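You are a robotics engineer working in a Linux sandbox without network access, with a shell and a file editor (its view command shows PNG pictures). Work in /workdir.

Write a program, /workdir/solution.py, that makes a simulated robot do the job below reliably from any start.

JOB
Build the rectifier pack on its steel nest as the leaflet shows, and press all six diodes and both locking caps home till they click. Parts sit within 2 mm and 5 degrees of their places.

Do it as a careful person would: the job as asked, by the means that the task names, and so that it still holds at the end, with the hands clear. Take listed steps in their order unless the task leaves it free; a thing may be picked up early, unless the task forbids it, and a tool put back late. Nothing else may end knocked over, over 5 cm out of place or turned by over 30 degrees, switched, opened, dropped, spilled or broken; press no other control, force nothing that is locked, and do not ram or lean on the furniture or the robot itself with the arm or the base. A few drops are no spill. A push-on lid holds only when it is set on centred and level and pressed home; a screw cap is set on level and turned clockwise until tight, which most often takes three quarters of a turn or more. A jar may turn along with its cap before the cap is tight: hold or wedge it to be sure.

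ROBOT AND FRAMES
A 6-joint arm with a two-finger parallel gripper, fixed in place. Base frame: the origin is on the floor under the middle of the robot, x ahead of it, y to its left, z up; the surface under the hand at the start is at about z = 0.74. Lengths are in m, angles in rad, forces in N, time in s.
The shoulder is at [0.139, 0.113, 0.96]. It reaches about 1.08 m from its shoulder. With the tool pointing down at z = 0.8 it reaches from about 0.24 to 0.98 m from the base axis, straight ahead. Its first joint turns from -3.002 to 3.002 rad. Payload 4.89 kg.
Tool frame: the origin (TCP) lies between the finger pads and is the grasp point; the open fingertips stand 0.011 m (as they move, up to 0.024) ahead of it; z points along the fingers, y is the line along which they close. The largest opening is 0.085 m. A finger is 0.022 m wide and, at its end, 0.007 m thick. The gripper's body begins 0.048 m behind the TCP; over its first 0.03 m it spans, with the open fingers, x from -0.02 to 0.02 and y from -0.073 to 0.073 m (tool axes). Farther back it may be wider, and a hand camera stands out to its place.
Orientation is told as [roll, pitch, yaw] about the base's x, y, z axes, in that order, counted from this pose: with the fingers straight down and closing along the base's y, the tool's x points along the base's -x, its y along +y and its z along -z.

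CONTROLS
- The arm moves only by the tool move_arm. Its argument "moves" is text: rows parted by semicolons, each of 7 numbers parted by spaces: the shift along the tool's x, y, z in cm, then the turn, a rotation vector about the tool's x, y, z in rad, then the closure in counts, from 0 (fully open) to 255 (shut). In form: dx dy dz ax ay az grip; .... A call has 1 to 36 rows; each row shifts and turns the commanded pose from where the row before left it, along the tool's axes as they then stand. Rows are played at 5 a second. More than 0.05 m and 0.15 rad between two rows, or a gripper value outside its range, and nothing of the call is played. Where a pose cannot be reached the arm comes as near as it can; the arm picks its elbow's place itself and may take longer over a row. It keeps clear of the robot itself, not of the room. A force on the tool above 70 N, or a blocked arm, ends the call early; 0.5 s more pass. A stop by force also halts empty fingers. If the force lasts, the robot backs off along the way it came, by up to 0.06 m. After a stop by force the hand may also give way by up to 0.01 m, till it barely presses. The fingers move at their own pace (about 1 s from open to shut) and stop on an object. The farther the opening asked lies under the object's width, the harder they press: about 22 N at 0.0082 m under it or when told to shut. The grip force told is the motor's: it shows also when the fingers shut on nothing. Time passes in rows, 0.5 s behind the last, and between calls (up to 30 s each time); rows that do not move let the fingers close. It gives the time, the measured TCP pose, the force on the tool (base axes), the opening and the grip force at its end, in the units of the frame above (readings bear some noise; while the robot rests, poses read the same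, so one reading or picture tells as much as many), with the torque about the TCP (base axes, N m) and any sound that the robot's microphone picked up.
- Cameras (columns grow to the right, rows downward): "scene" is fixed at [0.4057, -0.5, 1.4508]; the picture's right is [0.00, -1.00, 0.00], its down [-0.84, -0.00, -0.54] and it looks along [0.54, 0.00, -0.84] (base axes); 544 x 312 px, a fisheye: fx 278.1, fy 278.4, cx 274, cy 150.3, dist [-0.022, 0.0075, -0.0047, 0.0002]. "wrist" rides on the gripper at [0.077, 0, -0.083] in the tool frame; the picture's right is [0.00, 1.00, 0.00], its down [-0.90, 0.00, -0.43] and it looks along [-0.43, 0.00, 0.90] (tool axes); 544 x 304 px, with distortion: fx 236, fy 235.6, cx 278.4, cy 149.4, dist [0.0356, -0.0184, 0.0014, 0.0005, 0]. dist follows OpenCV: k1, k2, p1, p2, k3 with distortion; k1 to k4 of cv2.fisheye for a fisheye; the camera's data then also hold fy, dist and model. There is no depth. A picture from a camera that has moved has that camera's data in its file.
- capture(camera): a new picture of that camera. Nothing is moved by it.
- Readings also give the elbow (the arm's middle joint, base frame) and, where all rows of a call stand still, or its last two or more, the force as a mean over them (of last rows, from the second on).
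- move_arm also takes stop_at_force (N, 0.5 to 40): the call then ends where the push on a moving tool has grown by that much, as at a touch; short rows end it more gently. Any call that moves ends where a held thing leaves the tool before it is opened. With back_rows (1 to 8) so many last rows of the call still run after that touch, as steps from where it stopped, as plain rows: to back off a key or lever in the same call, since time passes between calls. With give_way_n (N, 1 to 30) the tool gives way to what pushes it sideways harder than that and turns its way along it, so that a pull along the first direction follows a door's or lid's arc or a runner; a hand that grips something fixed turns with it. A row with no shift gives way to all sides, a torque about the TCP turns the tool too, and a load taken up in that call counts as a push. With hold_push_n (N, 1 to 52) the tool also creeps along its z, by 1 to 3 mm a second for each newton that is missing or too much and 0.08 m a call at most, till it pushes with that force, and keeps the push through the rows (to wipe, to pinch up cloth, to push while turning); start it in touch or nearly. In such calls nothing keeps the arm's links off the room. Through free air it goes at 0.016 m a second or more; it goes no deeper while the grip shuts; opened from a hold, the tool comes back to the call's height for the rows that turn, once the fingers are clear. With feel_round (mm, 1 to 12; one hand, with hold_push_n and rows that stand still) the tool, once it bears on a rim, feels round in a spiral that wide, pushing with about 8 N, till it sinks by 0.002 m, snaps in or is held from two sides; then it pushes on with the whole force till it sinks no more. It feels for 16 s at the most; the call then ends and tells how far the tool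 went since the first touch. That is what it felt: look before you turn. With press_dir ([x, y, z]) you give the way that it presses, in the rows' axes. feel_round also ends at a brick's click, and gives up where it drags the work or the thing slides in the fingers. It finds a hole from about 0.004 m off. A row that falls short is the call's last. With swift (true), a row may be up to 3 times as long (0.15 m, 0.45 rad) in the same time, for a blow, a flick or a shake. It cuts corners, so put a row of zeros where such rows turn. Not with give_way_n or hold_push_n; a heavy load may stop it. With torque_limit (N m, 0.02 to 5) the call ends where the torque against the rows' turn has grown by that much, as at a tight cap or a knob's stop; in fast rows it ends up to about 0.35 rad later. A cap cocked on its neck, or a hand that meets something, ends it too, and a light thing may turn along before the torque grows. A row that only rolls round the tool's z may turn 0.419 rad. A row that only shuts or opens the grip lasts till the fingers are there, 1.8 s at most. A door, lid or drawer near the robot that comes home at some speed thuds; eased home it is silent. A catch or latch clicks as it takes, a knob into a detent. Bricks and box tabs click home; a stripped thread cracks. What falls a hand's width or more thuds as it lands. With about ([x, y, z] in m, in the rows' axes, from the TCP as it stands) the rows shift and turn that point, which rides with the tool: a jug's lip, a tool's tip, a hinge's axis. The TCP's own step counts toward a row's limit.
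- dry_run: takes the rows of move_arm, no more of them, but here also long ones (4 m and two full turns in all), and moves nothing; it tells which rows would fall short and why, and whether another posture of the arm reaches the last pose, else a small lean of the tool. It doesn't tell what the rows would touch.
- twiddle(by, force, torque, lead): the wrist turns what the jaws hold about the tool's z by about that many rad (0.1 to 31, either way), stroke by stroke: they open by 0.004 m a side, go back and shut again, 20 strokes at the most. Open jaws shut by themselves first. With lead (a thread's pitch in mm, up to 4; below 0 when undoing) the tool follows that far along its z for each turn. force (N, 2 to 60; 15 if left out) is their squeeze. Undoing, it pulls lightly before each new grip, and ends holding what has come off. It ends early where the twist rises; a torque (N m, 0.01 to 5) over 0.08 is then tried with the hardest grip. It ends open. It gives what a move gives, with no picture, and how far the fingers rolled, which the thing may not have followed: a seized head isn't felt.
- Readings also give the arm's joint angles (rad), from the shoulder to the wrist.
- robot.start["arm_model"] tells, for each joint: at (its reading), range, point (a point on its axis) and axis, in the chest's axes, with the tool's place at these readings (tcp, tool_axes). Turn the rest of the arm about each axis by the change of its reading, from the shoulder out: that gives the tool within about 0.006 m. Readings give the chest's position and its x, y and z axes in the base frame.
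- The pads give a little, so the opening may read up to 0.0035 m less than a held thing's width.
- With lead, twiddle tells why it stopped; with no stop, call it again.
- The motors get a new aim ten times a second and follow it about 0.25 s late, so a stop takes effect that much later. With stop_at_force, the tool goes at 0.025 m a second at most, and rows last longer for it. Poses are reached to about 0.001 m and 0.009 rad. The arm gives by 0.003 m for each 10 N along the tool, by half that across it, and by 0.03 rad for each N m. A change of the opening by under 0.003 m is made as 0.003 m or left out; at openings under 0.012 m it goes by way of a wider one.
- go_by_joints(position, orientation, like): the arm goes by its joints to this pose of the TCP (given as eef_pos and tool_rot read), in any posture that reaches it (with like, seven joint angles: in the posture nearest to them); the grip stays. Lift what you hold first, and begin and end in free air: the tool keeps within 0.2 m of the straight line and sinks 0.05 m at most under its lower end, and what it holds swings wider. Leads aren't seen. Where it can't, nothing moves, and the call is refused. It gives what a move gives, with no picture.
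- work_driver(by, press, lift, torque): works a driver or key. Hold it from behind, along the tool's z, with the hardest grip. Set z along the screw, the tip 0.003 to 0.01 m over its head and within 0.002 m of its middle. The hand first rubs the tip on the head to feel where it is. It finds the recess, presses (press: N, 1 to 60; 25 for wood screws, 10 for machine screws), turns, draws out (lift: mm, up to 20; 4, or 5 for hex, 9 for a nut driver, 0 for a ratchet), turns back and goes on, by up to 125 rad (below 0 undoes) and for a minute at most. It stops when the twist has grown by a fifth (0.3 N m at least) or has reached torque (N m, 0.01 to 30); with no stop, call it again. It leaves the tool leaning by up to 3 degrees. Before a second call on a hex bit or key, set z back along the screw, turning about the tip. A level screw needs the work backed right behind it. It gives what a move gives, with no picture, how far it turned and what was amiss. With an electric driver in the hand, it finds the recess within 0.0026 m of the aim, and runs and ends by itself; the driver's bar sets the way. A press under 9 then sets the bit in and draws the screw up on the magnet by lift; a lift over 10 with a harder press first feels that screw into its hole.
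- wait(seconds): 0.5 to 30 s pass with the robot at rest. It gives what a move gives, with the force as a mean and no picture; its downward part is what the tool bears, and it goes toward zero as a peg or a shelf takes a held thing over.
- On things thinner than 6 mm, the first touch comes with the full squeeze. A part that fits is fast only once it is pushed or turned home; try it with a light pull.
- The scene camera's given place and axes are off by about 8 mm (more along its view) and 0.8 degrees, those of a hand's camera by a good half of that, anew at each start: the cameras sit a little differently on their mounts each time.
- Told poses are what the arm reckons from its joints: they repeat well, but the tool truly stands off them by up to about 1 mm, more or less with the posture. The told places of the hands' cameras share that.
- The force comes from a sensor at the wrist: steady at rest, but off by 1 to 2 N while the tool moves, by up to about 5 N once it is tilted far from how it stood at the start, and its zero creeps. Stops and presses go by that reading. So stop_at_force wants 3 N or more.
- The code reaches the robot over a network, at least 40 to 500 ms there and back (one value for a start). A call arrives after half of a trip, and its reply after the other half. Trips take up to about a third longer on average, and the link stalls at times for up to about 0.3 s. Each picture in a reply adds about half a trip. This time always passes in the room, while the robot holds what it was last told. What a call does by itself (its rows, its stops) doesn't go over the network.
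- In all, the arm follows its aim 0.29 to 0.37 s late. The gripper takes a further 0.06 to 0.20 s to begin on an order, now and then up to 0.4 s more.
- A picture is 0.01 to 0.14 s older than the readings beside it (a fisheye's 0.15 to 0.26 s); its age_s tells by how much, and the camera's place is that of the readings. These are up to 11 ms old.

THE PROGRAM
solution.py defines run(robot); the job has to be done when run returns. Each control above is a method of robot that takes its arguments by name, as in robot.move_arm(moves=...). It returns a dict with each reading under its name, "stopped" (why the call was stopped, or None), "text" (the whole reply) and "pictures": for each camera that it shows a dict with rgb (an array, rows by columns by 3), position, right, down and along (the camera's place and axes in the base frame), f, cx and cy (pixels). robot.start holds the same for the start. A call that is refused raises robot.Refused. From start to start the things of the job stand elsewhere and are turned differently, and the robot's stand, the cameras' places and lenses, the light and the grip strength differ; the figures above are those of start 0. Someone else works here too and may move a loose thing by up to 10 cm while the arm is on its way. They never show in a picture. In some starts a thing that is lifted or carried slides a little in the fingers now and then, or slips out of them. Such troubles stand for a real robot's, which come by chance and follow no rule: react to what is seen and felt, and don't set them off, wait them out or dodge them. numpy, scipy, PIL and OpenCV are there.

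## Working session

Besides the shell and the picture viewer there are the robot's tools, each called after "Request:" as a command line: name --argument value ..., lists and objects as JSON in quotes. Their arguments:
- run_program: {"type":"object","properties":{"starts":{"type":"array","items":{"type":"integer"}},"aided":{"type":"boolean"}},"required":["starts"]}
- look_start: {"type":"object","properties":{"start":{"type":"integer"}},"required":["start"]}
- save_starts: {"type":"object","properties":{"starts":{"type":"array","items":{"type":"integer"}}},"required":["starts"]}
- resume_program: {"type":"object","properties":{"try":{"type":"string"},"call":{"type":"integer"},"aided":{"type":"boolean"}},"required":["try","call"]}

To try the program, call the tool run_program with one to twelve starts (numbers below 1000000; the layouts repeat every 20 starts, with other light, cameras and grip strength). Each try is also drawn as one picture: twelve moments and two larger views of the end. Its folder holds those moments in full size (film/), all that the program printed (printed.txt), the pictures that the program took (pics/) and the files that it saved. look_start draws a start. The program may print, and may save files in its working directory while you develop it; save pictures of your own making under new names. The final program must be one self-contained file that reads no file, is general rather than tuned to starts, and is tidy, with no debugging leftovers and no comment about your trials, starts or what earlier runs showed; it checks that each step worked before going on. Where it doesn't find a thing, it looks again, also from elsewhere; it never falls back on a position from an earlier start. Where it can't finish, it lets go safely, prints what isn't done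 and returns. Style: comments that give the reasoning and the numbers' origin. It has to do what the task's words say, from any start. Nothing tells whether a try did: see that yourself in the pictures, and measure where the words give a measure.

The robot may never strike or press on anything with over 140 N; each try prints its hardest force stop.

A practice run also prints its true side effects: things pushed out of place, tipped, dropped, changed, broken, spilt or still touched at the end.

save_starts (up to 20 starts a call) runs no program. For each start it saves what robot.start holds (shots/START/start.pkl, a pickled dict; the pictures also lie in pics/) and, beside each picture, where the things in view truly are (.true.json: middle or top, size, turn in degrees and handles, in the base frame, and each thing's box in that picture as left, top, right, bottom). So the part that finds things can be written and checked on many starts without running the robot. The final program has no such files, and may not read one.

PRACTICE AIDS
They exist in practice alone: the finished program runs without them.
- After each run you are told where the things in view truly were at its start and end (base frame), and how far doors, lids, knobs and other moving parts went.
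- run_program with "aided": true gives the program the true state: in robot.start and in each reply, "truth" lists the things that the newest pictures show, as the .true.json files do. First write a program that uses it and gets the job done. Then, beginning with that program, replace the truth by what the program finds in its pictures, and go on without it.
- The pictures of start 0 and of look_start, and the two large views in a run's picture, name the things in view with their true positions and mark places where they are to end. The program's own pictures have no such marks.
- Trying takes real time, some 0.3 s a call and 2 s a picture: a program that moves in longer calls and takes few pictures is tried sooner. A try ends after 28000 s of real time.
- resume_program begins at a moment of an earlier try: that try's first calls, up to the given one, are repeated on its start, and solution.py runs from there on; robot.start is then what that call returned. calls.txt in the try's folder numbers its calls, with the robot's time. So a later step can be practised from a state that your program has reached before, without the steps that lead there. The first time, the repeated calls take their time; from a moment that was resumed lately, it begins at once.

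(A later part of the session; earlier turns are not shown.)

```bash
cd /workdir; cat src/40_vision.py src/50_bench.py
```

```text
# ---------------------------------------------------------------- pictures

# Log ratios green/red and green/blue of the bench's mat under white light.
MAT_TINT = np.array([0.235, 0.145])
CAMERA_AXES = np.array([[0, -0.9026, -0.4305], [1, 0, 0], [0, -0.4305, 0.9026]])  # as told
MOUNT = pose(CAMERA_MOUNT, CAMERA_AXES)


def tint_of(rgb):
    log = np.log(rgb + 4)
    return log[..., 1:2] - log[..., ::2]


def pad_strips(gap):
    """The pads' bare metal sides, which face the camera, in the tool frame (measured in pictures)."""
    pads, half, tip, face = Shape("pads"), gap / 2 / MM, tip_ahead(gap) / MM, np.array([1.0, 0, 0])
    for side in (-1, 1):
        inner, outer = side * (half + 1.54), side * (half + 6.74)
        for y in (inner, outer):
            pads.line([11.2, y, tip - 5], [11.2, y, tip - 35], face, face, 14)
        for z in (tip - 3.22, tip - 37.26):
            pads.line([11.2, inner + side, z], [11.2, outer - side, z], face, face, 5)
    return pads


class Camera:
    """The wrist camera: its colour balance and how it truly sits on its mount."""

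    def __init__(self, arm):
        self.arm = arm
        self.correction = np.eye(4)
        self.gains = np.ones(3, np.float32)
        self.finger_pictures = []

    def take(self):
        data = self.arm.robot.capture(camera="wrist")["pictures"]["wrist"]
        self.arm.note_bias(data)
        return Picture(self, data, self.arm.gap)

    def learn(self, picture):
        """Improves balance and mount from a picture with the fingers wide open; returns it redone.

        The mat's own colour is known, so its tint gives the colour cast. The camera sits
        some 5 mm off its told place; the pads show where, to 0.3 mm near the fingertips.
        """
        tint = tint_of(picture.soft)[picture.mat & picture.open]
        if len(tint) > 2000:
            red, blue = np.exp(np.median(tint, 0) - MAT_TINT)
            self.gains = self.gains * np.array([red, 1, blue], np.float32)
        own = copy.copy(picture)
        own.told, own.open = MOUNT, np.ones_like(picture.open)
        self.finger_pictures.append(own)
        pads, pictures = pad_strips(picture.gap), self.finger_pictures
        across = lattice(*[np.arange(-12, 12.1, 0.5) * MM] * 2) @ CAMERA_AXES[:, :2].T
        guesses, self.correction = [MOUNT @ inv(MOUNT @ self.correction)], np.eye(4)
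        guesses += [best_shift(pads, pose(CAMERA_AXES[:, 2] * depth), own, across)
                    for depth in np.arange(-18, 18.1, 2) * MM]
        guesses = [fit(pads, T, [own], [3 * MM] * 3 + [0.006] * 3, (3, 2)) for T in guesses]
        best = max(guesses, key=lambda T: sum(p.agreement(pads, T) for p in pictures))
        best = fit(pads, pose(best[:3, 3]), pictures, [3 * MM] * 3 + [0.006] * 3, (3, 2, 1.5))
        self.correction = inv(MOUNT) @ inv(best) @ MOUNT
        return Picture(self, picture.data, picture.gap)


class Picture:
    def __init__(self, camera, data, gap):
        self.camera, self.data, self.gap = camera, data, gap
        axes = Rotation.from_matrix(np.c_[data["right"], data["down"], data["along"]]).as_matrix()
        self.told = pose(data["position"], axes)
        self.tool = self.told @ inv(MOUNT)
        rgb = data["rgb"].astype(np.float32) * camera.gains
        self.sharp = cv2.GaussianBlur(rgb, (0, 0), 0.6)
        self.soft = cv2.GaussianBlur(rgb, (0, 0), 1.0)
        tint = tint_of(self.soft)
        # Greenness is 0.19 on the mat in any light, 0.1 or less on floor, walls and parts.
        self.mat = tint.mean(2) - 0.5 * np.maximum(abs(tint[..., 0] - tint[..., 1] - 0.09) - 0.2, 0) > 0.125
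        self.open = self.beside_fingers()

    def colours(self):
        """How like each of the parts' colours each pixel is, 0 to 1 (tints measured in pictures)."""
        tint, value = tint_of(self.soft), self.soft.max(2)
        mat = (self.mat & self.open).astype(np.float32)
        usual = np.median(value[mat > 0]) if mat.any() else value.mean()
        level = value * (cv2.blur(mat, (61, 61)) + 0.02) / (cv2.blur(value * mat, (61, 61)) + 0.02 * usual)

        def near(middle, spread):
            return np.exp(-0.25 * ((((tint - middle) / spread) ** 2).sum(2)) ** 2)

        def ramp(image, zero, one):
            return np.clip((image - zero) / (one - zero), 0, 1)

        glare = ramp(self.data["rgb"].min(2).astype(np.float32), 215, 235)
        warmth = tint[..., 1] - tint[..., 0]
        red = ramp(tint[..., 0] + 0.7 * tint[..., 1], -0.3, -0.7)
        brass = ramp(tint[..., 1] + 2 * tint[..., 0], 0.1, 0.3)
        return {"copper": ramp(warmth, 0.2, 0.5) * (1 - brass) * (1 - red),
                "red": red,
                "blue": near([0.58, -0.55], [0.25, 0.25]),
                "black": ramp(level, 0.85, 0.5) * near([-0.03, 0.05], [0.15, 0.17]),
                "cream": np.maximum(ramp(level, 0.45, 0.7) * near([0.01, 0.16], [0.07, 0.047]), glare),
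                "metal": near([0.02, 0.035], [0.09, 0.065])}

    def slopes(self):
        """The colour gradient's squares and product (xx, xy, yy) at each pixel."""
        x, y = (cv2.Sobel(self.sharp, cv2.CV_32F, *way) / 8 for way in ((1, 0), (0, 1)))
        return [(a * b).sum(2) * self.open for a, b in ((x, x), (x, y), (y, y))]

    def likeness(self, shape, T, shifts=np.zeros((1, 3)), others=()):
        """How well the picture shows a diode or cap at T moved by each of the shifts; a true one gets 0.6 or more.

        Counted are its colours on its surface, edges along its lines, and none of its colours just outside.
        """
        eye, middle = apply(inv(T), self.eye[:3, 3]), apply(T, UP * 6 * MM)
        moves = (self.project(middle + shifts) - self.project(middle))[:, None]
        colour = 1.0
        for name, skin in shape.skin.items():
            weight = np.maximum((unit(eye - skin[:, :3]) * skin[:, 3:]).sum(1), 0) * ~shape.hides(skin[:, :3], eye)
            pixels = self.project(apply(T, skin[:, :3])) + moves
            like = np.where(self.shows(pixels), self.sample(self.colours[name], pixels), 0.15)
            colour = colour * ((like @ weight + 0.2) / (weight.sum() + 0.4)) ** (1 / len(shape.skin))
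        _, pixels, normals = self.edge_points(shape, T, others)
        if len(pixels) < 10:
            return np.zeros(len(shifts))
        xx, xy, yy = (self.sample(image, pixels + moves) for image in self.slopes)
        across = np.maximum(normals[:, 0] ** 2 * xx + 2 * normals.prod(1) * xy + normals[:, 1] ** 2 * yy, 0)
        slope = np.maximum(np.sqrt(across) - np.sqrt(np.maximum(xx + yy - across, 0)), 0)
        hull = cv2.convexHull(self.project(apply(T, shape.edges[:, :3])).astype(np.float32))[:, 0]
        halo = hull + 3 * unit(hull - hull.mean(0)) + moves
        telling = self.colours["cream"] if shape is CAP else self.colours["copper"] + self.colours["red"]
        return 0.6 * colour + 0.6 * (slope / (slope + 8)).mean(1) - 0.6 * self.sample(telling, halo).mean(1)

    @property
    def eye(self):
        return self.told @ self.camera.correction

    def project(self, points):
        local = apply(inv(self.eye), points)
        x, y = np.moveaxis(np.clip(local[..., :2] / np.maximum(local[..., 2:], 1e-3), -1.5, 1.5), -1, 0)
        k1, k2, p1, p2, k3 = self.data["dist"]
        r = x * x + y * y
        gain = 1 + r * (k1 + r * (k2 + r * k3))
        u = x * gain + 2 * p1 * x * y + p2 * (r + 2 * x * x)
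        v = y * gain + p1 * (r + 2 * y * y) + 2 * p2 * x * y
        return np.stack([u * self.data["f"] + self.data["cx"], v * self.data["fy"] + self.data["cy"]], -1)

    def rays(self, pixels):
        """The pixels' lines of sight in the camera's frame."""
        d = self.data
        matrix = np.array([[d["f"], 0, d["cx"]], [0, d["fy"], d["cy"]], [0, 0, 1.0]])
        ideal = cv2.undistortPoints(np.array(pixels, float).reshape(-1, 1, 2), matrix, np.array(d["dist"], float))
        return np.c_[ideal[:, 0], np.ones(len(ideal))]

    def ground(self, rays, z):
        """Where the lines of sight meet the height z."""
        rays = rays @ self.eye[:3, :3].T
        return self.eye[:3, 3] + rays * (z - self.eye[2, 3]) / np.minimum(rays[:, 2:], -1e-3)

    def beside_fingers(self):
        """Pixels that the gripper leaves free: pad, finger and linkage as three blocks a side."""
        free = np.ones(self.mat.shape, np.uint8)
        half, tip = self.gap / 2 / MM, tip_ahead(self.gap) / MM
        pad = [half, half + 7]
        blocks = (np.vstack([lattice([-11, 11], pad, [tip - 2, tip - 45]), lattice([-9, 9], pad, [tip])]),
                  lattice([-8, 8], [half, half + 15], [tip - 15, tip - 60]),
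                  np.vstack([lattice([-15, 15], [half - 2, half + 29], [tip - 46]),
                             lattice([-16, 16], [0, 68], [-66])]))
        for block in blocks:
            for side in (-1, 1):
                pixels = self.project(apply(self.tool, block * [MM, side * MM, MM]))
                cv2.fillConvexPoly(free, cv2.convexHull(np.round(pixels).astype(np.int32)), 0)
        return cv2.erode(free, disc(1), borderValue=0).astype(bool)

    def sample(self, image, pixels):
        if pixels.size == 0:
            return np.zeros(pixels.shape[:-1])
        rows = pixels.astype(np.float32).reshape(-1, *pixels.shape[-2:])
        return cv2.remap(image.astype(np.float32, copy=False), rows, None, cv2.INTER_LINEAR).reshape(pixels.shape[:-1])

    def shows(self, pixels):
        return self.sample(self.open, pixels) > 0.99

    def edge_points(self, shape, T, others=()):
        """The shape's visible edge points with their pixels and the normals there."""
        eye = self.eye[:3, 3]
        points, along = shape.seen_from(apply(inv(T), eye))
        points, along = apply(T, points), along @ T[:3, :3].T
        pixels = self.project(points)
        keep = self.shows(pixels)
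        for other, place in others:
            keep &= ~other.hides(apply(inv(place), points), apply(inv(place), eye), 0.7 * MM)
        points, along, pixels = points[keep], along[keep], pixels[keep]
        tangent = unit(self.project(points + along * 0.1 * MM) - pixels)
        return points, pixels, np.c_[-tangent[:, 1], tangent[:, 0]]

    def contrast(self, pixels, normals, reach):
        """Colour gradient along each normal, every quarter pixel out to reach."""
        steps = np.arange(-reach - 0.5, reach + 0.51, 0.25)
        profile = 0
        for aside in (-0.8, 0, 0.8):
            line = (pixels + aside * normals[:, ::-1] * [-1, 1])[:, None] + steps[:, None] * normals[:, None]
            line = line.astype(np.float32)
            profile = profile + cv2.remap(self.sharp, line[..., 0], line[..., 1], cv2.INTER_CUBIC) / 3
        return steps[2:-2], np.linalg.norm(profile[:, 4:] - profile[:, :-4], axis=2)

    def pull(self, points, normals):
        """How far each edge moves across itself, in pixels, per m that its point moves."""
        local = apply(inv(self.eye), points)
        across = np.c_[normals, -(normals * local[:, :2]).sum(1) / local[:, 2]]
        return (across * self.data["f"] / local[:, 2:]) @ self.eye[:3, :3].T

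    def match(self, shape, T, reach, others=()):
        """Finds the nearest strong edge for each edge point: points, pulls, misses (px), weights."""
        points, pixels, normals = self.edge_points(shape, T, others)
        if len(points) < 5:
            return np.zeros((1, 3)), np.zeros((1, 3)), np.full(1, 9.0), np.zeros(1)
        steps, slope = self.contrast(pixels, normals, reach)
        peak = (slope[:, 1:-1] >= slope[:, 2:]) & (slope[:, 1:-1] > slope[:, :-2])
        score = peak * slope[:, 1:-1] * np.exp(-0.5 * (steps[1:-1] / (0.6 * reach)) ** 2)
        row, best = np.arange(len(points)), score.argmax(1) + 1
        a, b, c = slope[row, best - 1], slope[row, best], slope[row, best + 1]
        found = score.max(1) > 0
        miss = np.where(found, steps[best] + 0.125 * (a - c) / np.minimum(a - 2 * b + c, -1e-6), reach)
        weight = found * np.clip((b - 2) / 14, 0, 1) / (1 + (miss / (0.25 * reach)) ** 2)
        return points, self.pull(points, normals), miss, weight

    def agreement(self, shape, T, others=()):
        """0 to 1: how much of the shape's edges the picture shows, right where they should be."""
        return float(self.match(shape, T, 2.0, others)[3].mean())


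EDGE_NOISE = 0.5  # px; wider than the scatter of one point, since neighbours err alike


def fit(shape, T, pictures, spread, reaches=(4, 2.5, 1.5), others=(), axes=np.eye(3)):
    """Refines a pose on the edges in the pictures.

    spread tells how far T may be off, as three shifts and three turns in the given axes.
    """
    basis = np.kron(np.eye(2), axes) * np.array(spread, float)
    prior, amount = T, np.zeros(6)
    for reach in np.repeat(reaches, 2):
        normal, right = np.eye(6), -amount
        for picture in pictures:
            points, pull, miss, weight = picture.match(shape, T, reach, others)
            J = np.c_[pull, np.cross(points - T[:3, 3], pull)] @ basis / EDGE_NOISE
            normal = normal + J.T @ (J * weight[:, None])
            right = right + J.T @ (weight * miss / EDGE_NOISE)
        amount = amount + np.linalg.solve(normal, right)
        T = nudged(prior, basis @ amount)
    return T


def best_shift(shape, T, picture, shifts, others=()):
    """Of T moved by each of the shifts (rows of 3 or 6), the one with most edge under its lines."""
    points, pixels, normals = picture.edge_points(shape, T, others)
    if len(points) < 5:
        return T
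    shifts = np.pad(shifts, ((0, 0), (0, 6 - shifts.shape[1])))
    pull = picture.pull(points, normals)
    moves = np.c_[pull, np.cross(points - T[:3, 3], pull)] @ shifts.T
    steps, slope = picture.contrast(pixels, normals, np.ceil(min(abs(moves).max() + 1, 40)))
    slope = slope / (slope + 15)  # so that a few glints do not outvote the rest
    index = np.clip(np.round((moves - steps[0]) * 4).astype(int), 0, len(steps) - 1)
    return nudged(T, shifts[np.take_along_axis(slope, index, 1).sum(0).argmax()])


def most_like(shape, T, picture, shifts, others=()):
    """Of T moved by each of the shifts, the best likeness and its pose."""
    likeness = picture.likeness(shape, T, shifts, others)
    return float(likeness.max()), shifted(T, shifts[likeness.argmax()])


class PlanView:
    """A grid of square cells on a level plane, along the axes of a frame."""

    def __init__(self, frame, xs, ys, cell):
        self.frame, self.cell, self.corner = frame, cell, np.array([xs[0], ys[0]])
        self.x, self.y = np.arange(*xs, cell), np.arange(*ys, cell)
        self.shape = (len(self.x), len(self.y))
        self.points = apply(frame, lattice(self.x, self.y, [0])).reshape(*self.shape, 3)

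    def index(self, points):
        cells = np.round((apply(inv(self.frame), points)[..., :2] - self.corner) / self.cell).astype(int)
        return tuple(np.moveaxis(np.clip(cells, 0, np.array(self.shape) - 1), -1, 0))

    def draw(self, picture, image):
< truncated lines 291-310 >
...DEG, 1), outline.shape)
        score = cv2.filter2D(votes.astype(np.float32), -1, mask, borderType=cv2.BORDER_CONSTANT)
        cell = np.unravel_index(score.argmax(), score.shape)
        if score[cell] > best[0]:
            best = (float(score[cell]), pose(plan.points[cell], plan.frame[:3, :3] @ rot(UP * yaw)))
    return best


# ---------------------------------------------------------------- the bench

TRAVEL = 62 * MM  # fingertips over the bench: clears the posts (44 mm) with a diode hanging below
CLUTTER = 19 * MM  # height given to all that is not mat and not known; the cartons are about as tall
BOARD_LEAN, BOARD_TOP = 22 * DEG, 0.27  # the leaflets' stands, measured in pictures


def hand_balls(gap):
    """Balls (x, y, z, radius in the tool frame) that hold fingers, knuckles, body and camera."""
    half, tip = gap / 2 / MM, tip_ahead(gap) / MM
    pairs = [(0, half + 3, tip - 8, 13), (0, half + 8, tip - 30, 15), (0, half + 16, tip - 55, 18), (0, 46, -66, 24)]
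    return np.array(pairs + [(x, -y, z, r) for x, y, z, r in pairs]
                    + [(0, 0, -90, 43), (0, 0, -140, 45), (0, 0, -190, 50), (80, 0, -92, 36)]) * MM


def hand_points(gap):
    """Points on the pads, the fingers' thick part, the knuckles and the body, in the tool frame."""
    half, tip = gap / 2 / MM, tip_ahead(gap) / MM
    side = np.vstack([lattice(np.linspace(-11, 11, 7), [half, half + 3.5, half + 7], [tip]),
                      lattice([-11, 11], [half, half + 7], tip - np.arange(6, 40, 6)),
                      lattice([-8, 0, 8], [half + 15], [tip - 19, tip - 32]),
                      lattice([-16, 0, 16], [half, half + 15, half + 29], [tip - 46]),
                      lattice([-20, 20], [0, 20, 40, 62], [-48, -63, -78]),
                      lattice([-42, 42], [0, 20], [-78, -100, -125])])
    return np.vstack([side, side * [1, -1, 1]]) * MM


class Relief:
    """Heights over a plan; tells how much room points have sideways."""

    def __init__(self, plan, heights):
        self.plan, self.heights, self.levels, self.distances = plan, heights, np.unique(heights), {}

    def room(self, points):
        """The least room along the last axis but one of the points."""
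        cells = self.plan.index(points)
        level = np.searchsorted(self.levels, points[..., 2] - 0.2 * MM).clip(1)
        room = np.full(level.shape, 1.0)
        for k in np.unique(level[level < len(self.levels)]):
            if k not in self.distances:
                lower = (self.heights < self.levels[k]).astype(np.uint8)
                self.distances[k] = cv2.distanceTransform(lower, cv2.DIST_L2, 5) * self.plan.cell
            room = np.where(level == k, self.distances[k][cells], room)
        return room.min(-1)


class Bench:
    """What stands still: the nest with what is built on it, the leaflets and the walls."""

    def __init__(self, arm, camera):
        self.arm, self.camera = arm, camera
        self.nest = None
        self.built = [(NEST, np.eye(4))]  # shapes with their poses in the nest's frame
        self.sides = None  # the mat's ends along the nest's y; walls may stand there
        self.boards = []  # leaflets: frame at the foot's middle with x pointing back, and half width
        self.plan = self.mat = None  # the map: where bare mat was last seen

    @property
    def z(self):
        return BENCH_Z if self.nest is None else self.nest[2, 3]

    @property
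    def yaw(self):
        return heading(self.nest[:3, 0])

    @property
    def solids(self):
        return [(shape, self.nest @ T) for shape, T in self.built]

    def top(self, points, grow=0.0):
        """The height of the bench, or of what is built on it, over these points."""
        top = np.full(points.shape[:-1], self.z)
        for shape, T in self.solids:
            top = np.maximum(top, T[2, 3] + shape.height(apply(inv(T), points), grow))
        return top

    @property
    def levels(self):
        """Heights on which a loose part may rest: mat, nest and the plates built on it."""
        return [self.z, self.z + NEST_TOP] + [T[2, 3] + shape.ring[3] for shape, T in self.solids if shape.ring]

    def floor(self, points):
        """The highest of those levels under each point."""
        floor = np.full(points.shape[:-1], self.z)
        for level, (shape, T) in zip(self.levels[1:], [solid for solid in self.solids if not solid[0].skin]):
            floor[shape.height(apply(inv(T), points)) > 0] = level
        return floor

    def clear(self, T, gap):
        """Whether the arm reaches the pose, and hand and links keep off bench, walls and leaflets."""
        links = self.arm.links(T)
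        if links is None or self.sides is None:
            return links is not None
        elbow, end, bend, wrist = links
        balls = hand_balls(gap)
        centres = np.vstack([apply(T, balls[:, :3]), elbow, (elbow + end) / 2, end, bend, wrist])
        radii = np.r_[balls[:, 3], 0.08, 0.05, 0.075, 0.07, 0.07]  # the joints' housings
        y = apply(inv(self.nest), centres)[:, 1]
        clear = (y - radii > self.sides[0] + 20 * MM) & (y + radii < self.sides[1] - 20 * MM)
        clear[-5:] &= centres[-5:, 2] - radii[-5:] > self.z + 30 * MM
        for frame, half in self.boards:
            x, y, z = apply(inv(frame), centres).T
            before = z * np.sin(BOARD_LEAN) - x * np.cos(BOARD_LEAN)
            outside = np.maximum([before, abs(y) - half, z - BOARD_TOP], 0)
            clear &= np.linalg.norm(outside, axis=0) > radii + 5 * MM
        return bool(clear.all())

    def view(self, target, distance, yaw, pitch):
        """A clear pose that has the target in the picture's middle, as like the one asked as can be."""
        for less, turn in sorted(lattice(np.arange(0, 50, 5), [0, 20, -20, 45, -45]), key=lambda c: c[0] + abs(c[1])):
            axes = hand_axes(yaw + turn * DEG, pitch - less * DEG)
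            T = pose(target - axes @ (CAMERA_AXES[:, 2] * distance + CAMERA_MOUNT), axes)
            if self.clear(T, self.arm.gap):
                return T
        raise Trouble("no clear place to look from")

    def aloft(self, T):
        return raised(T, max(0.0, self.z + TRAVEL - apply(T, UP * tip_ahead(self.arm.gap))[2]))

    def travel(self, goal):
        """Up, across and down; where the hand would swing into a leaflet, it turns before the nest."""
        arm = self.arm
        start, end = self.aloft(arm.aim), self.aloft(goal)
        ways = [[end]]
        if self.nest is not None:
            for x in (-0.06, -0.14):
                hub = np.r_[apply(self.nest, [x, 0, 0])[:2], max(start[2, 3], end[2, 3])]
                first, second = pose(hub, start[:3, :3]), pose(hub, end[:3, :3])
                ways += [[first, end], [second, end], [first, second, end]]
        for way in ways:
            legs = zip([start] + way, way)
            if all(self.clear(T, arm.gap) for a, b in legs for T in arm.between(a, b, 0.02, 0.1)):
                return arm.move(start, *way, goal)
        raise Trouble("no clear way for the arm")

    def look(self, T=None):
        """Takes a picture with an empty hand, from T if given, and brings the map up to date."""
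        if T is not None:
            self.travel(T)
        picture = self.camera.take()
        self.note(picture)
        return picture

    def note(self, picture, held=()):
        mat, seen = self.plan.draw(picture, picture.mat)
        seen &= ~self.hidden(picture.eye, self.plan.points, held, 3 * MM, 0.15)
        self.mat[seen] = mat[seen] > 0.5

    @staticmethod
    def hidden(eye, points, things, grow, reach=15 * MM):
        """Which of the points (in rows of any shape) the things hide from an eye."""
        hidden = np.zeros(points.shape[:-1], bool)
        for shape, T in things:
            near = np.linalg.norm(points - T[:3, 3], axis=-1) < 2 * abs(shape.edges[:, :3]).max() + reach
            hidden[near] |= shape.hides(apply(inv(T), points[near]), apply(inv(T), eye[:3, 3]), grow)
        return hidden

    def relief(self, eye=None, wanted=()):
        """Heights of all that is in the fingers' way, bar the wanted things as they were seen from eye."""
        points, free = self.plan.points, self.mat.copy()
        if eye is not None:
            below = eye[:3, 3] + (points - eye[:3, 3]) * (self.z - eye[2, 3]) / (points[..., 2:] - eye[2, 3])
            free |= self.hidden(eye, below, [self.solids[0], *wanted], 2 * MM)
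        free = cv2.morphologyEx(free.astype(np.uint8), cv2.MORPH_CLOSE, disc(1)) > 0
        heights = np.where(free, self.z, self.z + CLUTTER)
        near = np.linalg.norm(points - self.nest[:3, 3], axis=2) < 0.125
        top = self.top(points[near])
        heights[near] = np.where(top > self.z, top, heights[near])
        return Relief(self.plan, heights)

    # -- the first look round

    def find_nest(self):
        """The nest is the dark oblong on the mat; looks until it has seen that from right above."""
        arm, camera = self.arm, self.camera
        plan = PlanView(flat(UP * (BENCH_Z + NEST_TOP / 2)), (-1.2, 1.2), (-1.2, 1.2), 5 * MM)
        mat, votes, pictures = np.zeros(plan.shape, np.uint8), np.zeros(plan.shape), []
        picture = Picture(camera, arm.robot.start["pictures"]["wrist"], arm.gap)
        arm.move(pose([*arm.aim[:2, 3], BENCH_Z + 0.38], arm.aim[:3, :3]))  # above the leaflets
        above = None
        for aside in (0, 0.15, -0.1, 0.3, 0, -0.2, 0.45, 0):
            picture = camera.learn(picture)
            pictures.append(picture)
            green, seen = plan.draw(picture, picture.mat)
            mat |= cv2.morphologyEx((seen & (green > 0.5)).astype(np.uint8), cv2.MORPH_OPEN, disc(3))
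            grey = plan.draw(picture, picture.colours["metal"])[0]
            votes[seen] = (grey - green)[seen]
            middle, score = arm.aim[:3, 3], 0
            if mat.any():
                middle = plan.points[mat > 0].mean(0)
                hull = cv2.fillConvexPoly(np.zeros_like(mat), cv2.convexHull(cv2.findNonZero(mat)), 1)
                score, T = search_outline(plan, votes * hull, NEST, np.arange(0, 180, 5) * DEG)
            if score > 0.7:
                centre, yaw = apply(T, NEST.boxes[0, :3] * [1, 1, 0]), heading(T[:3, 0])
                yaw += np.pi * (polar(1, yaw) @ centre < 0)  # it faces the robot, as the leaflet does
                nest = flat([*centre[:2], BENCH_Z], yaw) @ pose(-NEST.boxes[0, :3] * [1, 1, 0])
                if above is not None and apart(above, centre) < 0.05:
                    return nest, pictures
                above = centre
                arm.move(self.view(apply(nest, [0.04, 0, 0]), 0.46, yaw, 15 * DEG))
            else:
                yaw = heading(middle) + aside
                arm.move(self.view(polar(np.clip(np.hypot(*middle[:2]), 0.6, 0.8), yaw, BENCH_Z), 0.5, yaw, 0))
            picture = camera.take()
        raise Trouble("the steel nest is not to be seen")

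    def map_room(self, pictures):
        """Walls are taken to stand at the mat's ends; a leaflet's foot is a long line with white behind it."""
        plan = PlanView(self.nest, (-0.1, 0.45), (-0.8, 0.9), 3 * MM)
        mat, white = np.zeros((2, *plan.shape), np.uint8)
        for picture in pictures:
            green, seen = plan.draw(picture, picture.mat)
            mat |= cv2.morphologyEx((seen & (green > 0.5)).astype(np.uint8), cv2.MORPH_OPEN, disc(2))
            white |= seen & (plan.draw(picture, np.maximum(picture.colours["metal"], picture.colours["cream"]))[0] > 0.5)
        covered = plan.y[mat.sum(0) > 10]
        self.sides, self.boards = (covered.min(), covered.max()), []
        foot = (mat & (1 - np.roll(mat, -1, 0)) & np.roll(white, -3, 0) & (1 - np.roll(mat, -12, 0))) > 0
        points = apply(inv(self.nest), plan.points[foot])
        points = points[points[:, 0] > 0.09]  # behind the nest
        for _ in range(3):
            slopes, places = np.arange(-25, 25.1, 0.5) * DEG, np.arange(-0.3, 0.8, 2 * MM)
            counts = [np.histogram(points @ polar(1, a), places)[0] for a in slopes]
            i, j = np.unravel_index(cv2.blur(np.array(counts, float), (3, 1)).argmax(), np.shape(counts))
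            frame = flat(polar(places[j] + MM, slopes[i]), slopes[i])
            x, y, _ = apply(inv(frame), points).T
            line = y[abs(x) < 4 * MM]
            if len(line) * plan.cell < 0.06:
                break
            # The fingers hide stretches of a foot, so it counts as going on until mat shows behind it.
            along = np.arange(-1.2, 1.2, plan.cell)
            ends = along[mat[plan.index(apply(self.nest @ frame, lattice([12 * MM], along, [0])))] > 0]
            ends = np.r_[along[0], ends, along[-1]]
            k = np.histogram(line, ends)[0].argmax()
            middle, half = (ends[k] + ends[k + 1]) / 2, (ends[k + 1] - ends[k]) / 2
            self.boards.append((self.nest @ frame @ pose([0, middle, 0]), half))
            points = points[(x < -8 * MM) | (abs(y - middle) > half + 0.15 * (x > 8 * MM))]

    def on_board(self, picture, point):
        """Whether a leaflet stands between the camera and this point."""
        for frame, half in self.boards:
            eye, far = apply(inv(frame), [picture.eye[:3, 3], point])
            front = np.array([-np.cos(BOARD_LEAN), 0, np.sin(BOARD_LEAN)])
            if far @ front < 0 < eye @ front:
                crossing = eye + (far - eye) * (eye @ front) / ((eye - far) @ front)
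                if abs(crossing[1]) < half + 10 * MM:
                    return True
        return False

    def survey(self):
        """Finds the nest, the room round it and, by a touch, its height. Returns the wide pictures."""
        arm = self.arm
        self.nest, pictures = self.find_nest()
        self.plan = PlanView(raised(self.nest, 6 * MM), (-0.3, 0.3), (-0.55, 0.5), MM)
        self.mat = np.zeros(self.plan.shape, bool)
        for y, distance in ((0.22, 0.34), (-0.12, 0.34)):
            arm.move(self.view(apply(self.nest, [0.06, y, 0]), distance, self.yaw, 15 * DEG))
            pictures.append(self.camera.learn(self.camera.take()))
        self.map_room(pictures[-3:])
        close = []
        for distance, pitch in ((0.22, 20), (0.17, 0)):
            self.travel(self.view(apply(self.nest, [0.02, 0, NEST_TOP]), distance, self.yaw, pitch * DEG))
            close.append(self.camera.learn(self.camera.take()))
        self.nest = fit(NEST, self.nest, close, [0.01, 0.01, 0.002, 0, 0, 0.05], (12, 6, 3, 2))
        arm.open_to(10 * MM)
        self.travel(tips_at(apply(self.nest, [0, 0, NEST_TOP + 6 * MM]), hand_axes(self.yaw), arm.gap))
        if arm.feel(-UP * 12 * MM, 4) and abs(arm.tips[2] - NEST_TOP - self.z) < 2.5 * MM:
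            self.nest[2, 3] = arm.tips[2] - NEST_TOP
        self.nest = fit(NEST, self.nest, close, [0.002, 0.002, 0, 0, 0, 0.01], (2, 1.5))
        for picture in pictures[-3:] + close:
            self.note(picture)
        return pictures[-3:] + close
```

```bash
cd /workdir; cat src/60_find.py; cat dev/log.py; cat lg.sh; cat show.py; cat tl.py
```

```text
# ---------------------------------------------------------------- finding loose parts

def radius_of(shape):
    return shape.drums[:, 4].max()


def length_of(shape):
    return shape.drums[shape.drums[:, 4] > MM, 3].max()


def is_upright(T):
    return T[2, 2] > 0.9


def middle_of(shape, T):
    return T[:3, 3] if shape.ring else apply(T, UP * length_of(shape) / 2)


def find_plate(bench, picture, shape):
    """The plate's pose on the bench as the picture shows it, with a score, in a list of one or none."""
    top = raised(bench.nest, shape.ring[3])
    plan = PlanView(top, (-0.3, 0.3), (bench.sides[0], 0.5), 2.5 * MM)
    votes, seen = plan.draw(picture, picture.colours[shape.colour] - picture.mat)
    votes = votes * seen
    votes[bench.hidden(picture.eye, plan.points, bench.solids, MM)] = -0.3
    score, T = search_outline(plan, votes, shape, np.arange(0, 360, 5) * DEG)
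    if score < 0.5:
        return []
    T = raised(T, -shape.ring[3])
    T = fit(shape, T, [picture], [4 * MM, 4 * MM, 0, 0, 0, 5 * DEG], (6, 3, 2, 1.5), bench.solids)
    return [(score, T)] if picture.agreement(shape, T, bench.solids) > 0.3 else []


def blobs(bench, picture, shape):
    """For each patch with about the size and colour of a cap or a diode's base, the places where it may rest."""
    colours, taken = picture.colours, []
    mask = colours["cream"] if shape is CAP else colours["copper"] + colours["red"]
    count, _, stats, middles = cv2.connectedComponentsWithStats(((mask > 0.4) & picture.open).astype(np.uint8))
    near = np.vstack([[0, 0, 0], polar(7 * MM, spaced(0, 2 * np.pi, 6))])
    for area, middle in sorted(zip(stats[1:, cv2.CC_STAT_AREA], middles[1:]), key=lambda blob: -blob[0]):
        if area < 6:
            break
        ray = picture.rays([middle])
        point = picture.ground(ray, bench.z + 6 * MM)[0]
        size = area * (apply(inv(picture.eye), point)[2] / picture.data["f"] / MM) ** 2 / np.linalg.norm(ray)
        x, y, _ = apply(inv(bench.nest), point)
        steep = unit(picture.eye[:3, 3] - point)[2] > 0.5
        on_bench = abs(x) < 0.3 and bench.sides[0] < y < 0.5 and not bench.on_board(picture, point)
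        fresh = all(apart(point, other) > 8 * MM for other in taken)
        if steep and on_bench and fresh and (60 if shape is CAP else 4) < size < 600:
            taken.append(point)
            places = [picture.ground(ray, z + 6 * MM)[0] - UP * 6 * MM for z in bench.levels]
            yield [place for place in places if (abs(bench.floor(place + near) - place[2]) < MM).any()]


def round_pose(picture, shape, place):
    """Likeness and pose of a diode or cap at about this place, standing or lying."""
    lying = pose(place + UP * radius_of(shape), rot([0, np.pi / 2, 0]))
    wide, fine = (lattice(steps * MM, steps * MM, [0]) for steps in (np.arange(-8, 8.1), np.arange(-1.2, 1.3, 0.3)))
    poses = [nudged(lying, np.r_[-polar(5 * MM, yaw), UP * yaw]) for yaw in np.arange(0, 360, 20) * DEG]
    guesses = sorted((most_like(shape, T, picture, wide) for T in poses), key=lambda guess: -guess[0])[:3]
    found = []
    for _, T in [most_like(shape, flat(place), picture, wide)] + guesses:
        turns = np.zeros(1) if is_upright(T) else np.arange(-10, 11, 5) * DEG
        turned = [nudged(T, np.r_[-6 * MM * turn * np.cross(UP, T[:3, 2]), UP * turn]) for turn in turns]
        score, T = max((most_like(shape, T, picture, fine) for T in turned), key=lambda guess: guess[0])
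        score += 0.06 * (shape is CAP and is_upright(T))  # a cap looks much the same either way, and mostly stands
        found.append((score, fit(shape, T, [picture], [0.5 * MM, 0.5 * MM, 0, 0, 0, turns.max() / 3], (1.5,))))
    return max(found, key=lambda guess: guess[0])


def find_round(bench, picture, shape):
    """Scores and poses of the loose diodes of one colour, or caps, that the picture shows."""
    eye = picture.eye[:3, 3]
    seated = [middle_of(other, T) - eye for other, T in bench.solids if other.skin]

    def is_seated(point):
        return any(np.linalg.norm(np.cross(middle, unit(point - eye))) < 7 * MM for middle in seated)

    found = []
    for places in blobs(bench, picture, shape):
        if places and not is_seated(places[0] + UP * 6 * MM):
            score, T = max((round_pose(picture, shape, place) for place in places), key=lambda guess: guess[0])
            shown = picture.shows(picture.project(apply(T, shape.edges[:, :3]))).mean()
            if score > (0.8 if shape is CAP else 0.55) and shown > 0.7 and not is_seated(middle_of(shape, T)):
                found.append((score, T))
    return found


def find(bench, picture, shape):
    return (find_plate if shape.ring else find_round)(bench, picture, shape)


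# ---- development logging
import pickle, traceback, time
np.set_printoptions(suppress=True, precision=2, linewidth=200)
LOG = dict(pics=[], marks=[], calls=0, out=[])
_print = print
def print(*a):
    LOG['out'].append(' '.join(str(x) for x in a))
def _who():
    return '/'.join(f.name for f in traceback.extract_stack()[:-2] if f.name not in ('run','_run','wrapped','<module>','build','add','look','_run_module_as_main','_run_code','play','fetch','move'))[-60:]
_take = Camera.take
def take(self):
    p = _take(self); p.index = len(LOG['pics']); LOG['pics'].append((_who(), p.data, p.gap))
    LOG['cam'] = (self.correction, self.gains); LOG['calls'] += 1
    print(f"[{LOG['calls']}] pic {p.index} {_who()[-40:]}")
    return p
Camera.take = take
def _wrap(cls, name, show):
    f = getattr(cls, name) if cls else globals()[name]
    def wrapped(*a, **k):
        r = f(*a, **k); show(r, *a, **k); return r
    if cls: setattr(cls, name, wrapped)
    else: globals()[name] = wrapped
def _mark(p, shape, T):
    if hasattr(p, 'index'): LOG['marks'].append((p.index, shape.name, T))
def _rel(T):
    L = inv(LOG['job'].bench.nest) @ T
    return f"{np.round(L[:3,3]/MM,1)} yaw {heading(L[:3,0])/DEG:.1f} z {np.round(L[:3,2],2)}"
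def _find(r, bench, p, shape):
    for s, T in r: _mark(p, shape, T); print(f"   found {shape.name} {s:.2f} {_rel(T)}")
_wrap(None, 'find', _find)
class Spy:
    def __init__(self, robot): self.r = robot; self.start = robot.start; self.Refused = robot.Refused
    def capture(self, **k): return self.r.capture(**k)
    def __getattr__(self, n):
        def call(**k):
            r = getattr(self.r, n)(**k); LOG['calls'] += 1
            job = LOG['job']; b = job.bench
            extra = {x: k[x] for x in k if x != 'moves'}
            t = str(r['text']); snd = [l for l in t.replace('. ', '\n').split('\n') if 'sound' in l.lower() or 'hear' in l.lower() or 'click' in l.lower() or 'thud' in l.lower()]
            where = ''
            if b.nest is not None and 'eef_pos' in r:
                job.arm.reading = r; where = np.round(apply(inv(b.nest), job.arm.tips) / MM, 1)
            print(f"[{LOG['calls']}] {n[:4]} {_who()[-36:]} {extra or ''} tips {where} gap {r.get('finger_gap',0)/MM:.1f} F {np.round(r.get('wrist_force',0),1)} {(r['stopped'] or '').replace('the force on the tool changed by as much as was asked; the commanded pose now lies on the row'+chr(39)+'s line, as far along as the tool got','TOUCH')[:200]} {snd or ''}")
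            return r
        return call
_init = Job.__init__
def init(self, robot):
    LOG['job'] = self; _init(self, robot)
Job.__init__ = init
def _inspected(d, self, p, *a):
    grip = self.grip; T = p.tool @ grip.held; _mark(p, grip.shape, T)
    print(f"   held {grip.shape.name} moved {np.round(d[:3]/MM,2)} {np.round(d[3:]/DEG,1)} agree {p.agreement(grip.shape,T):.2f} like {p.likeness(grip.shape,T)[0] if grip.shape.skin else 0:.2f}")
_wrap(Hand, 'inspect', _inspected)
def _refit(T, self, index, pictures, *a, **k):
    shape, before = self.bench.solids[index]
    for p in pictures: _mark(p, shape, T)
    print(f"   refit {shape.name} {_rel(T)} agree {pictures[0].agreement(shape,T):.2f} like {pictures[0].likeness(shape,T)[0] if shape.skin else 0:.2f}")
_wrap(Job, 'refit', _refit)
def _grip(g, self, shape, *a):
    print('   grip', None if g is None else f"{_rel(g.tool)} open {g.opening/MM:.1f} cost {g.cost:.2f}")
_wrap(Hand, 'choose_grip', _grip)
_run = run
def run(robot):
    t0 = time.time()
    try: _run(Spy(robot))
    except Exception: _print(traceback.format_exc()[-700:])
    finally:
        b = LOG.pop('job').bench
        LOG['bench'] = (b.nest, [(s.name, T) for s, T in b.built], b.sides, b.boards)
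        open('log.txt', 'w').write('\n'.join(LOG['out'])); pickle.dump(LOG, open('log.pkl', 'wb'))
        _print('real s', round(time.time() - t0), 'cpu', round(time.process_time()), 'pics', len(LOG['pics']), [l for l in LOG['out'] if l.startswith('TROUBLE')])
#!/bin/bash
# lg.sh run [before after pattern]
f=runs/$1/log.txt
sed -e 's/; the commanded pose is now the measured one//' -e "s/{'stop_at_force': \([0-9]*\)}/<\1>/" -e 's/ z \[ 0.  0. -1.\]//' -e 's/\] move /] /' -e 's/  */ /g' $f | grep -v -e "^ grip" -e "\(travel\|open_to\|let_go\) tips [^a-z]*gap [0-9.]* F [^a-z]*$" | grep -B${2:-3} -A${3:-6} "${4:-TROUBLE}" | cut -c1-170
from tl import *
# show.py run idx,idx cols scale [halfw halfh]
L,b,P=runlog(sys.argv[1]); ims=[]
idx=[]
for part in sys.argv[2].split(','):
    a=part.split('-'); idx+=list(range(int(a[0]),min(int(a[-1])+1,len(L['pics']))))
cols=int(sys.argv[3]); sc=float(sys.argv[4])
for i in idx:
    p=P(i); crop=None
    if len(sys.argv)>5:
        u,v=p.project(apply(p.tool,UP*0.024)); w,h=int(sys.argv[5]),int(sys.argv[6]); v-=int(sys.argv[7]) if len(sys.argv)>7 else 10; crop=(u-w,v-h,u+w,v+h)
    im=overlay(p,[(SH[n],T) for k,n,T in L['marks'] if k==i],sc,crop,0.8).copy()
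    cv2.putText(im,f"{i} {L['pics'][i][0][-22:]}",(3,14),0,0.5,(255,255,255),1); ims.append(im)
recm.grid(ims,cols,'v/a.png')
from core import *
import pickle,recm,sys,time,glob
np.set_printoptions(suppress=True,precision=2,linewidth=200)
def load(run,verbose=False):
    rec=pickle.load(open(f'{run}/rec.pkl','rb')); cam=Camera(None)
    for t,d,g in rec:
        if g>0.08:
            cam.learn(Picture(cam,d,g))
            if verbose: print('   ',offset(cam.correction,np.eye(4))*1000)
    return cam,[(t,Picture(cam,d,g)) for t,d,g in rec]
def overlay(p,items,sc=2,crop=None,gamma=1.0,others=()):
    im=cv2.resize(np.clip(255*(p.data['rgb']/255.)**gamma,0,255).astype(np.uint8),None,fx=sc,fy=sc,interpolation=cv2.INTER_CUBIC)
    for k,(sh,T) in enumerate(items):
        _,px,_=p.edge_points(sh,T,[o for o in list(items)+list(others) if o[1] is not T])
        for u,v in (px+0.5)*sc-0.5: cv2.circle(im,(int(round(u)),int(round(v))),0 if sc<5 else 1,[(255,255,0),(0,255,255),(255,0,255)][k%3],-1)
    if crop is not None:
        x0,y0,x1,y1=[int(c*sc) for c in crop]; im=im[max(y0,0):y1,max(x0,0):x1]
    return im
def around(p,pt,r):
    u,v=p.project(pt); return (u-r,v-r,u+r,v+r)
import json
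def truth(start):
    out=[]
    for c in ('wrist','scene'):
        for t in json.load(open(f'shots/{start}/pics/000_{c}.true.json'))['things']:
            if not any(t['name']==o['name'] and t['centre']==o['centre'] for o in out): out.append(t)
    return out
def surveys():
    for run,cam,rec in pickle.load(open('survey.pkl','rb')):
        yield run,int(run.split('start')[1]),cam,[(t,Picture(cam,d,g)) for t,d,g in rec]
def bench_of(cam,ps):
    b=Bench(None,cam); p=[p for t,p in ps if t=='over'][0]
    plan=PlanView(flat(UP*(BENCH_Z+NEST_TOP/2)),(-1.2,1.2),(-1.2,1.2),5*MM)
    g,seen=plan.draw(p,p.mat); votes=(plan.draw(p,p.colours['metal'])[0]-g)*seen
    score,T=search_outline(plan,votes,NEST,np.arange(0,180,5)*DEG)
    centre,yaw=apply(T,NEST.boxes[0,:3]*[1,1,0]),heading(T[:3,0]); yaw+=np.pi*(polar(1,yaw)@centre<0)
    N=flat([*centre[:2],BENCH_Z],yaw)@pose(-NEST.boxes[0,:3]*[1,1,0])
    b.nest=fit(NEST,N,[p for t,p in ps if t=='cal'],[0.01,0.01,0.002,0,0,0.05],(12,6,3,2))
    b.map_room([p for t,p in ps if t in('over','scan')]); b.score=score
    return b
SH={s.name:s for s in (NEST,LARGE,FRAME,SMALL,BLACK,RED,CAP)}
def runlog(run):
    L=pickle.load(open(f'runs/{run}/log.pkl','rb')); cam=Camera(None); cam.correction,cam.gains=L['cam']
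    b=Bench(None,cam); b.nest,built,b.sides,b.boards=L['bench']; b.built=[(SH[n],T) for n,T in built]
    return L,b,lambda i: Picture(cam,*L['pics'][i][1:])
```

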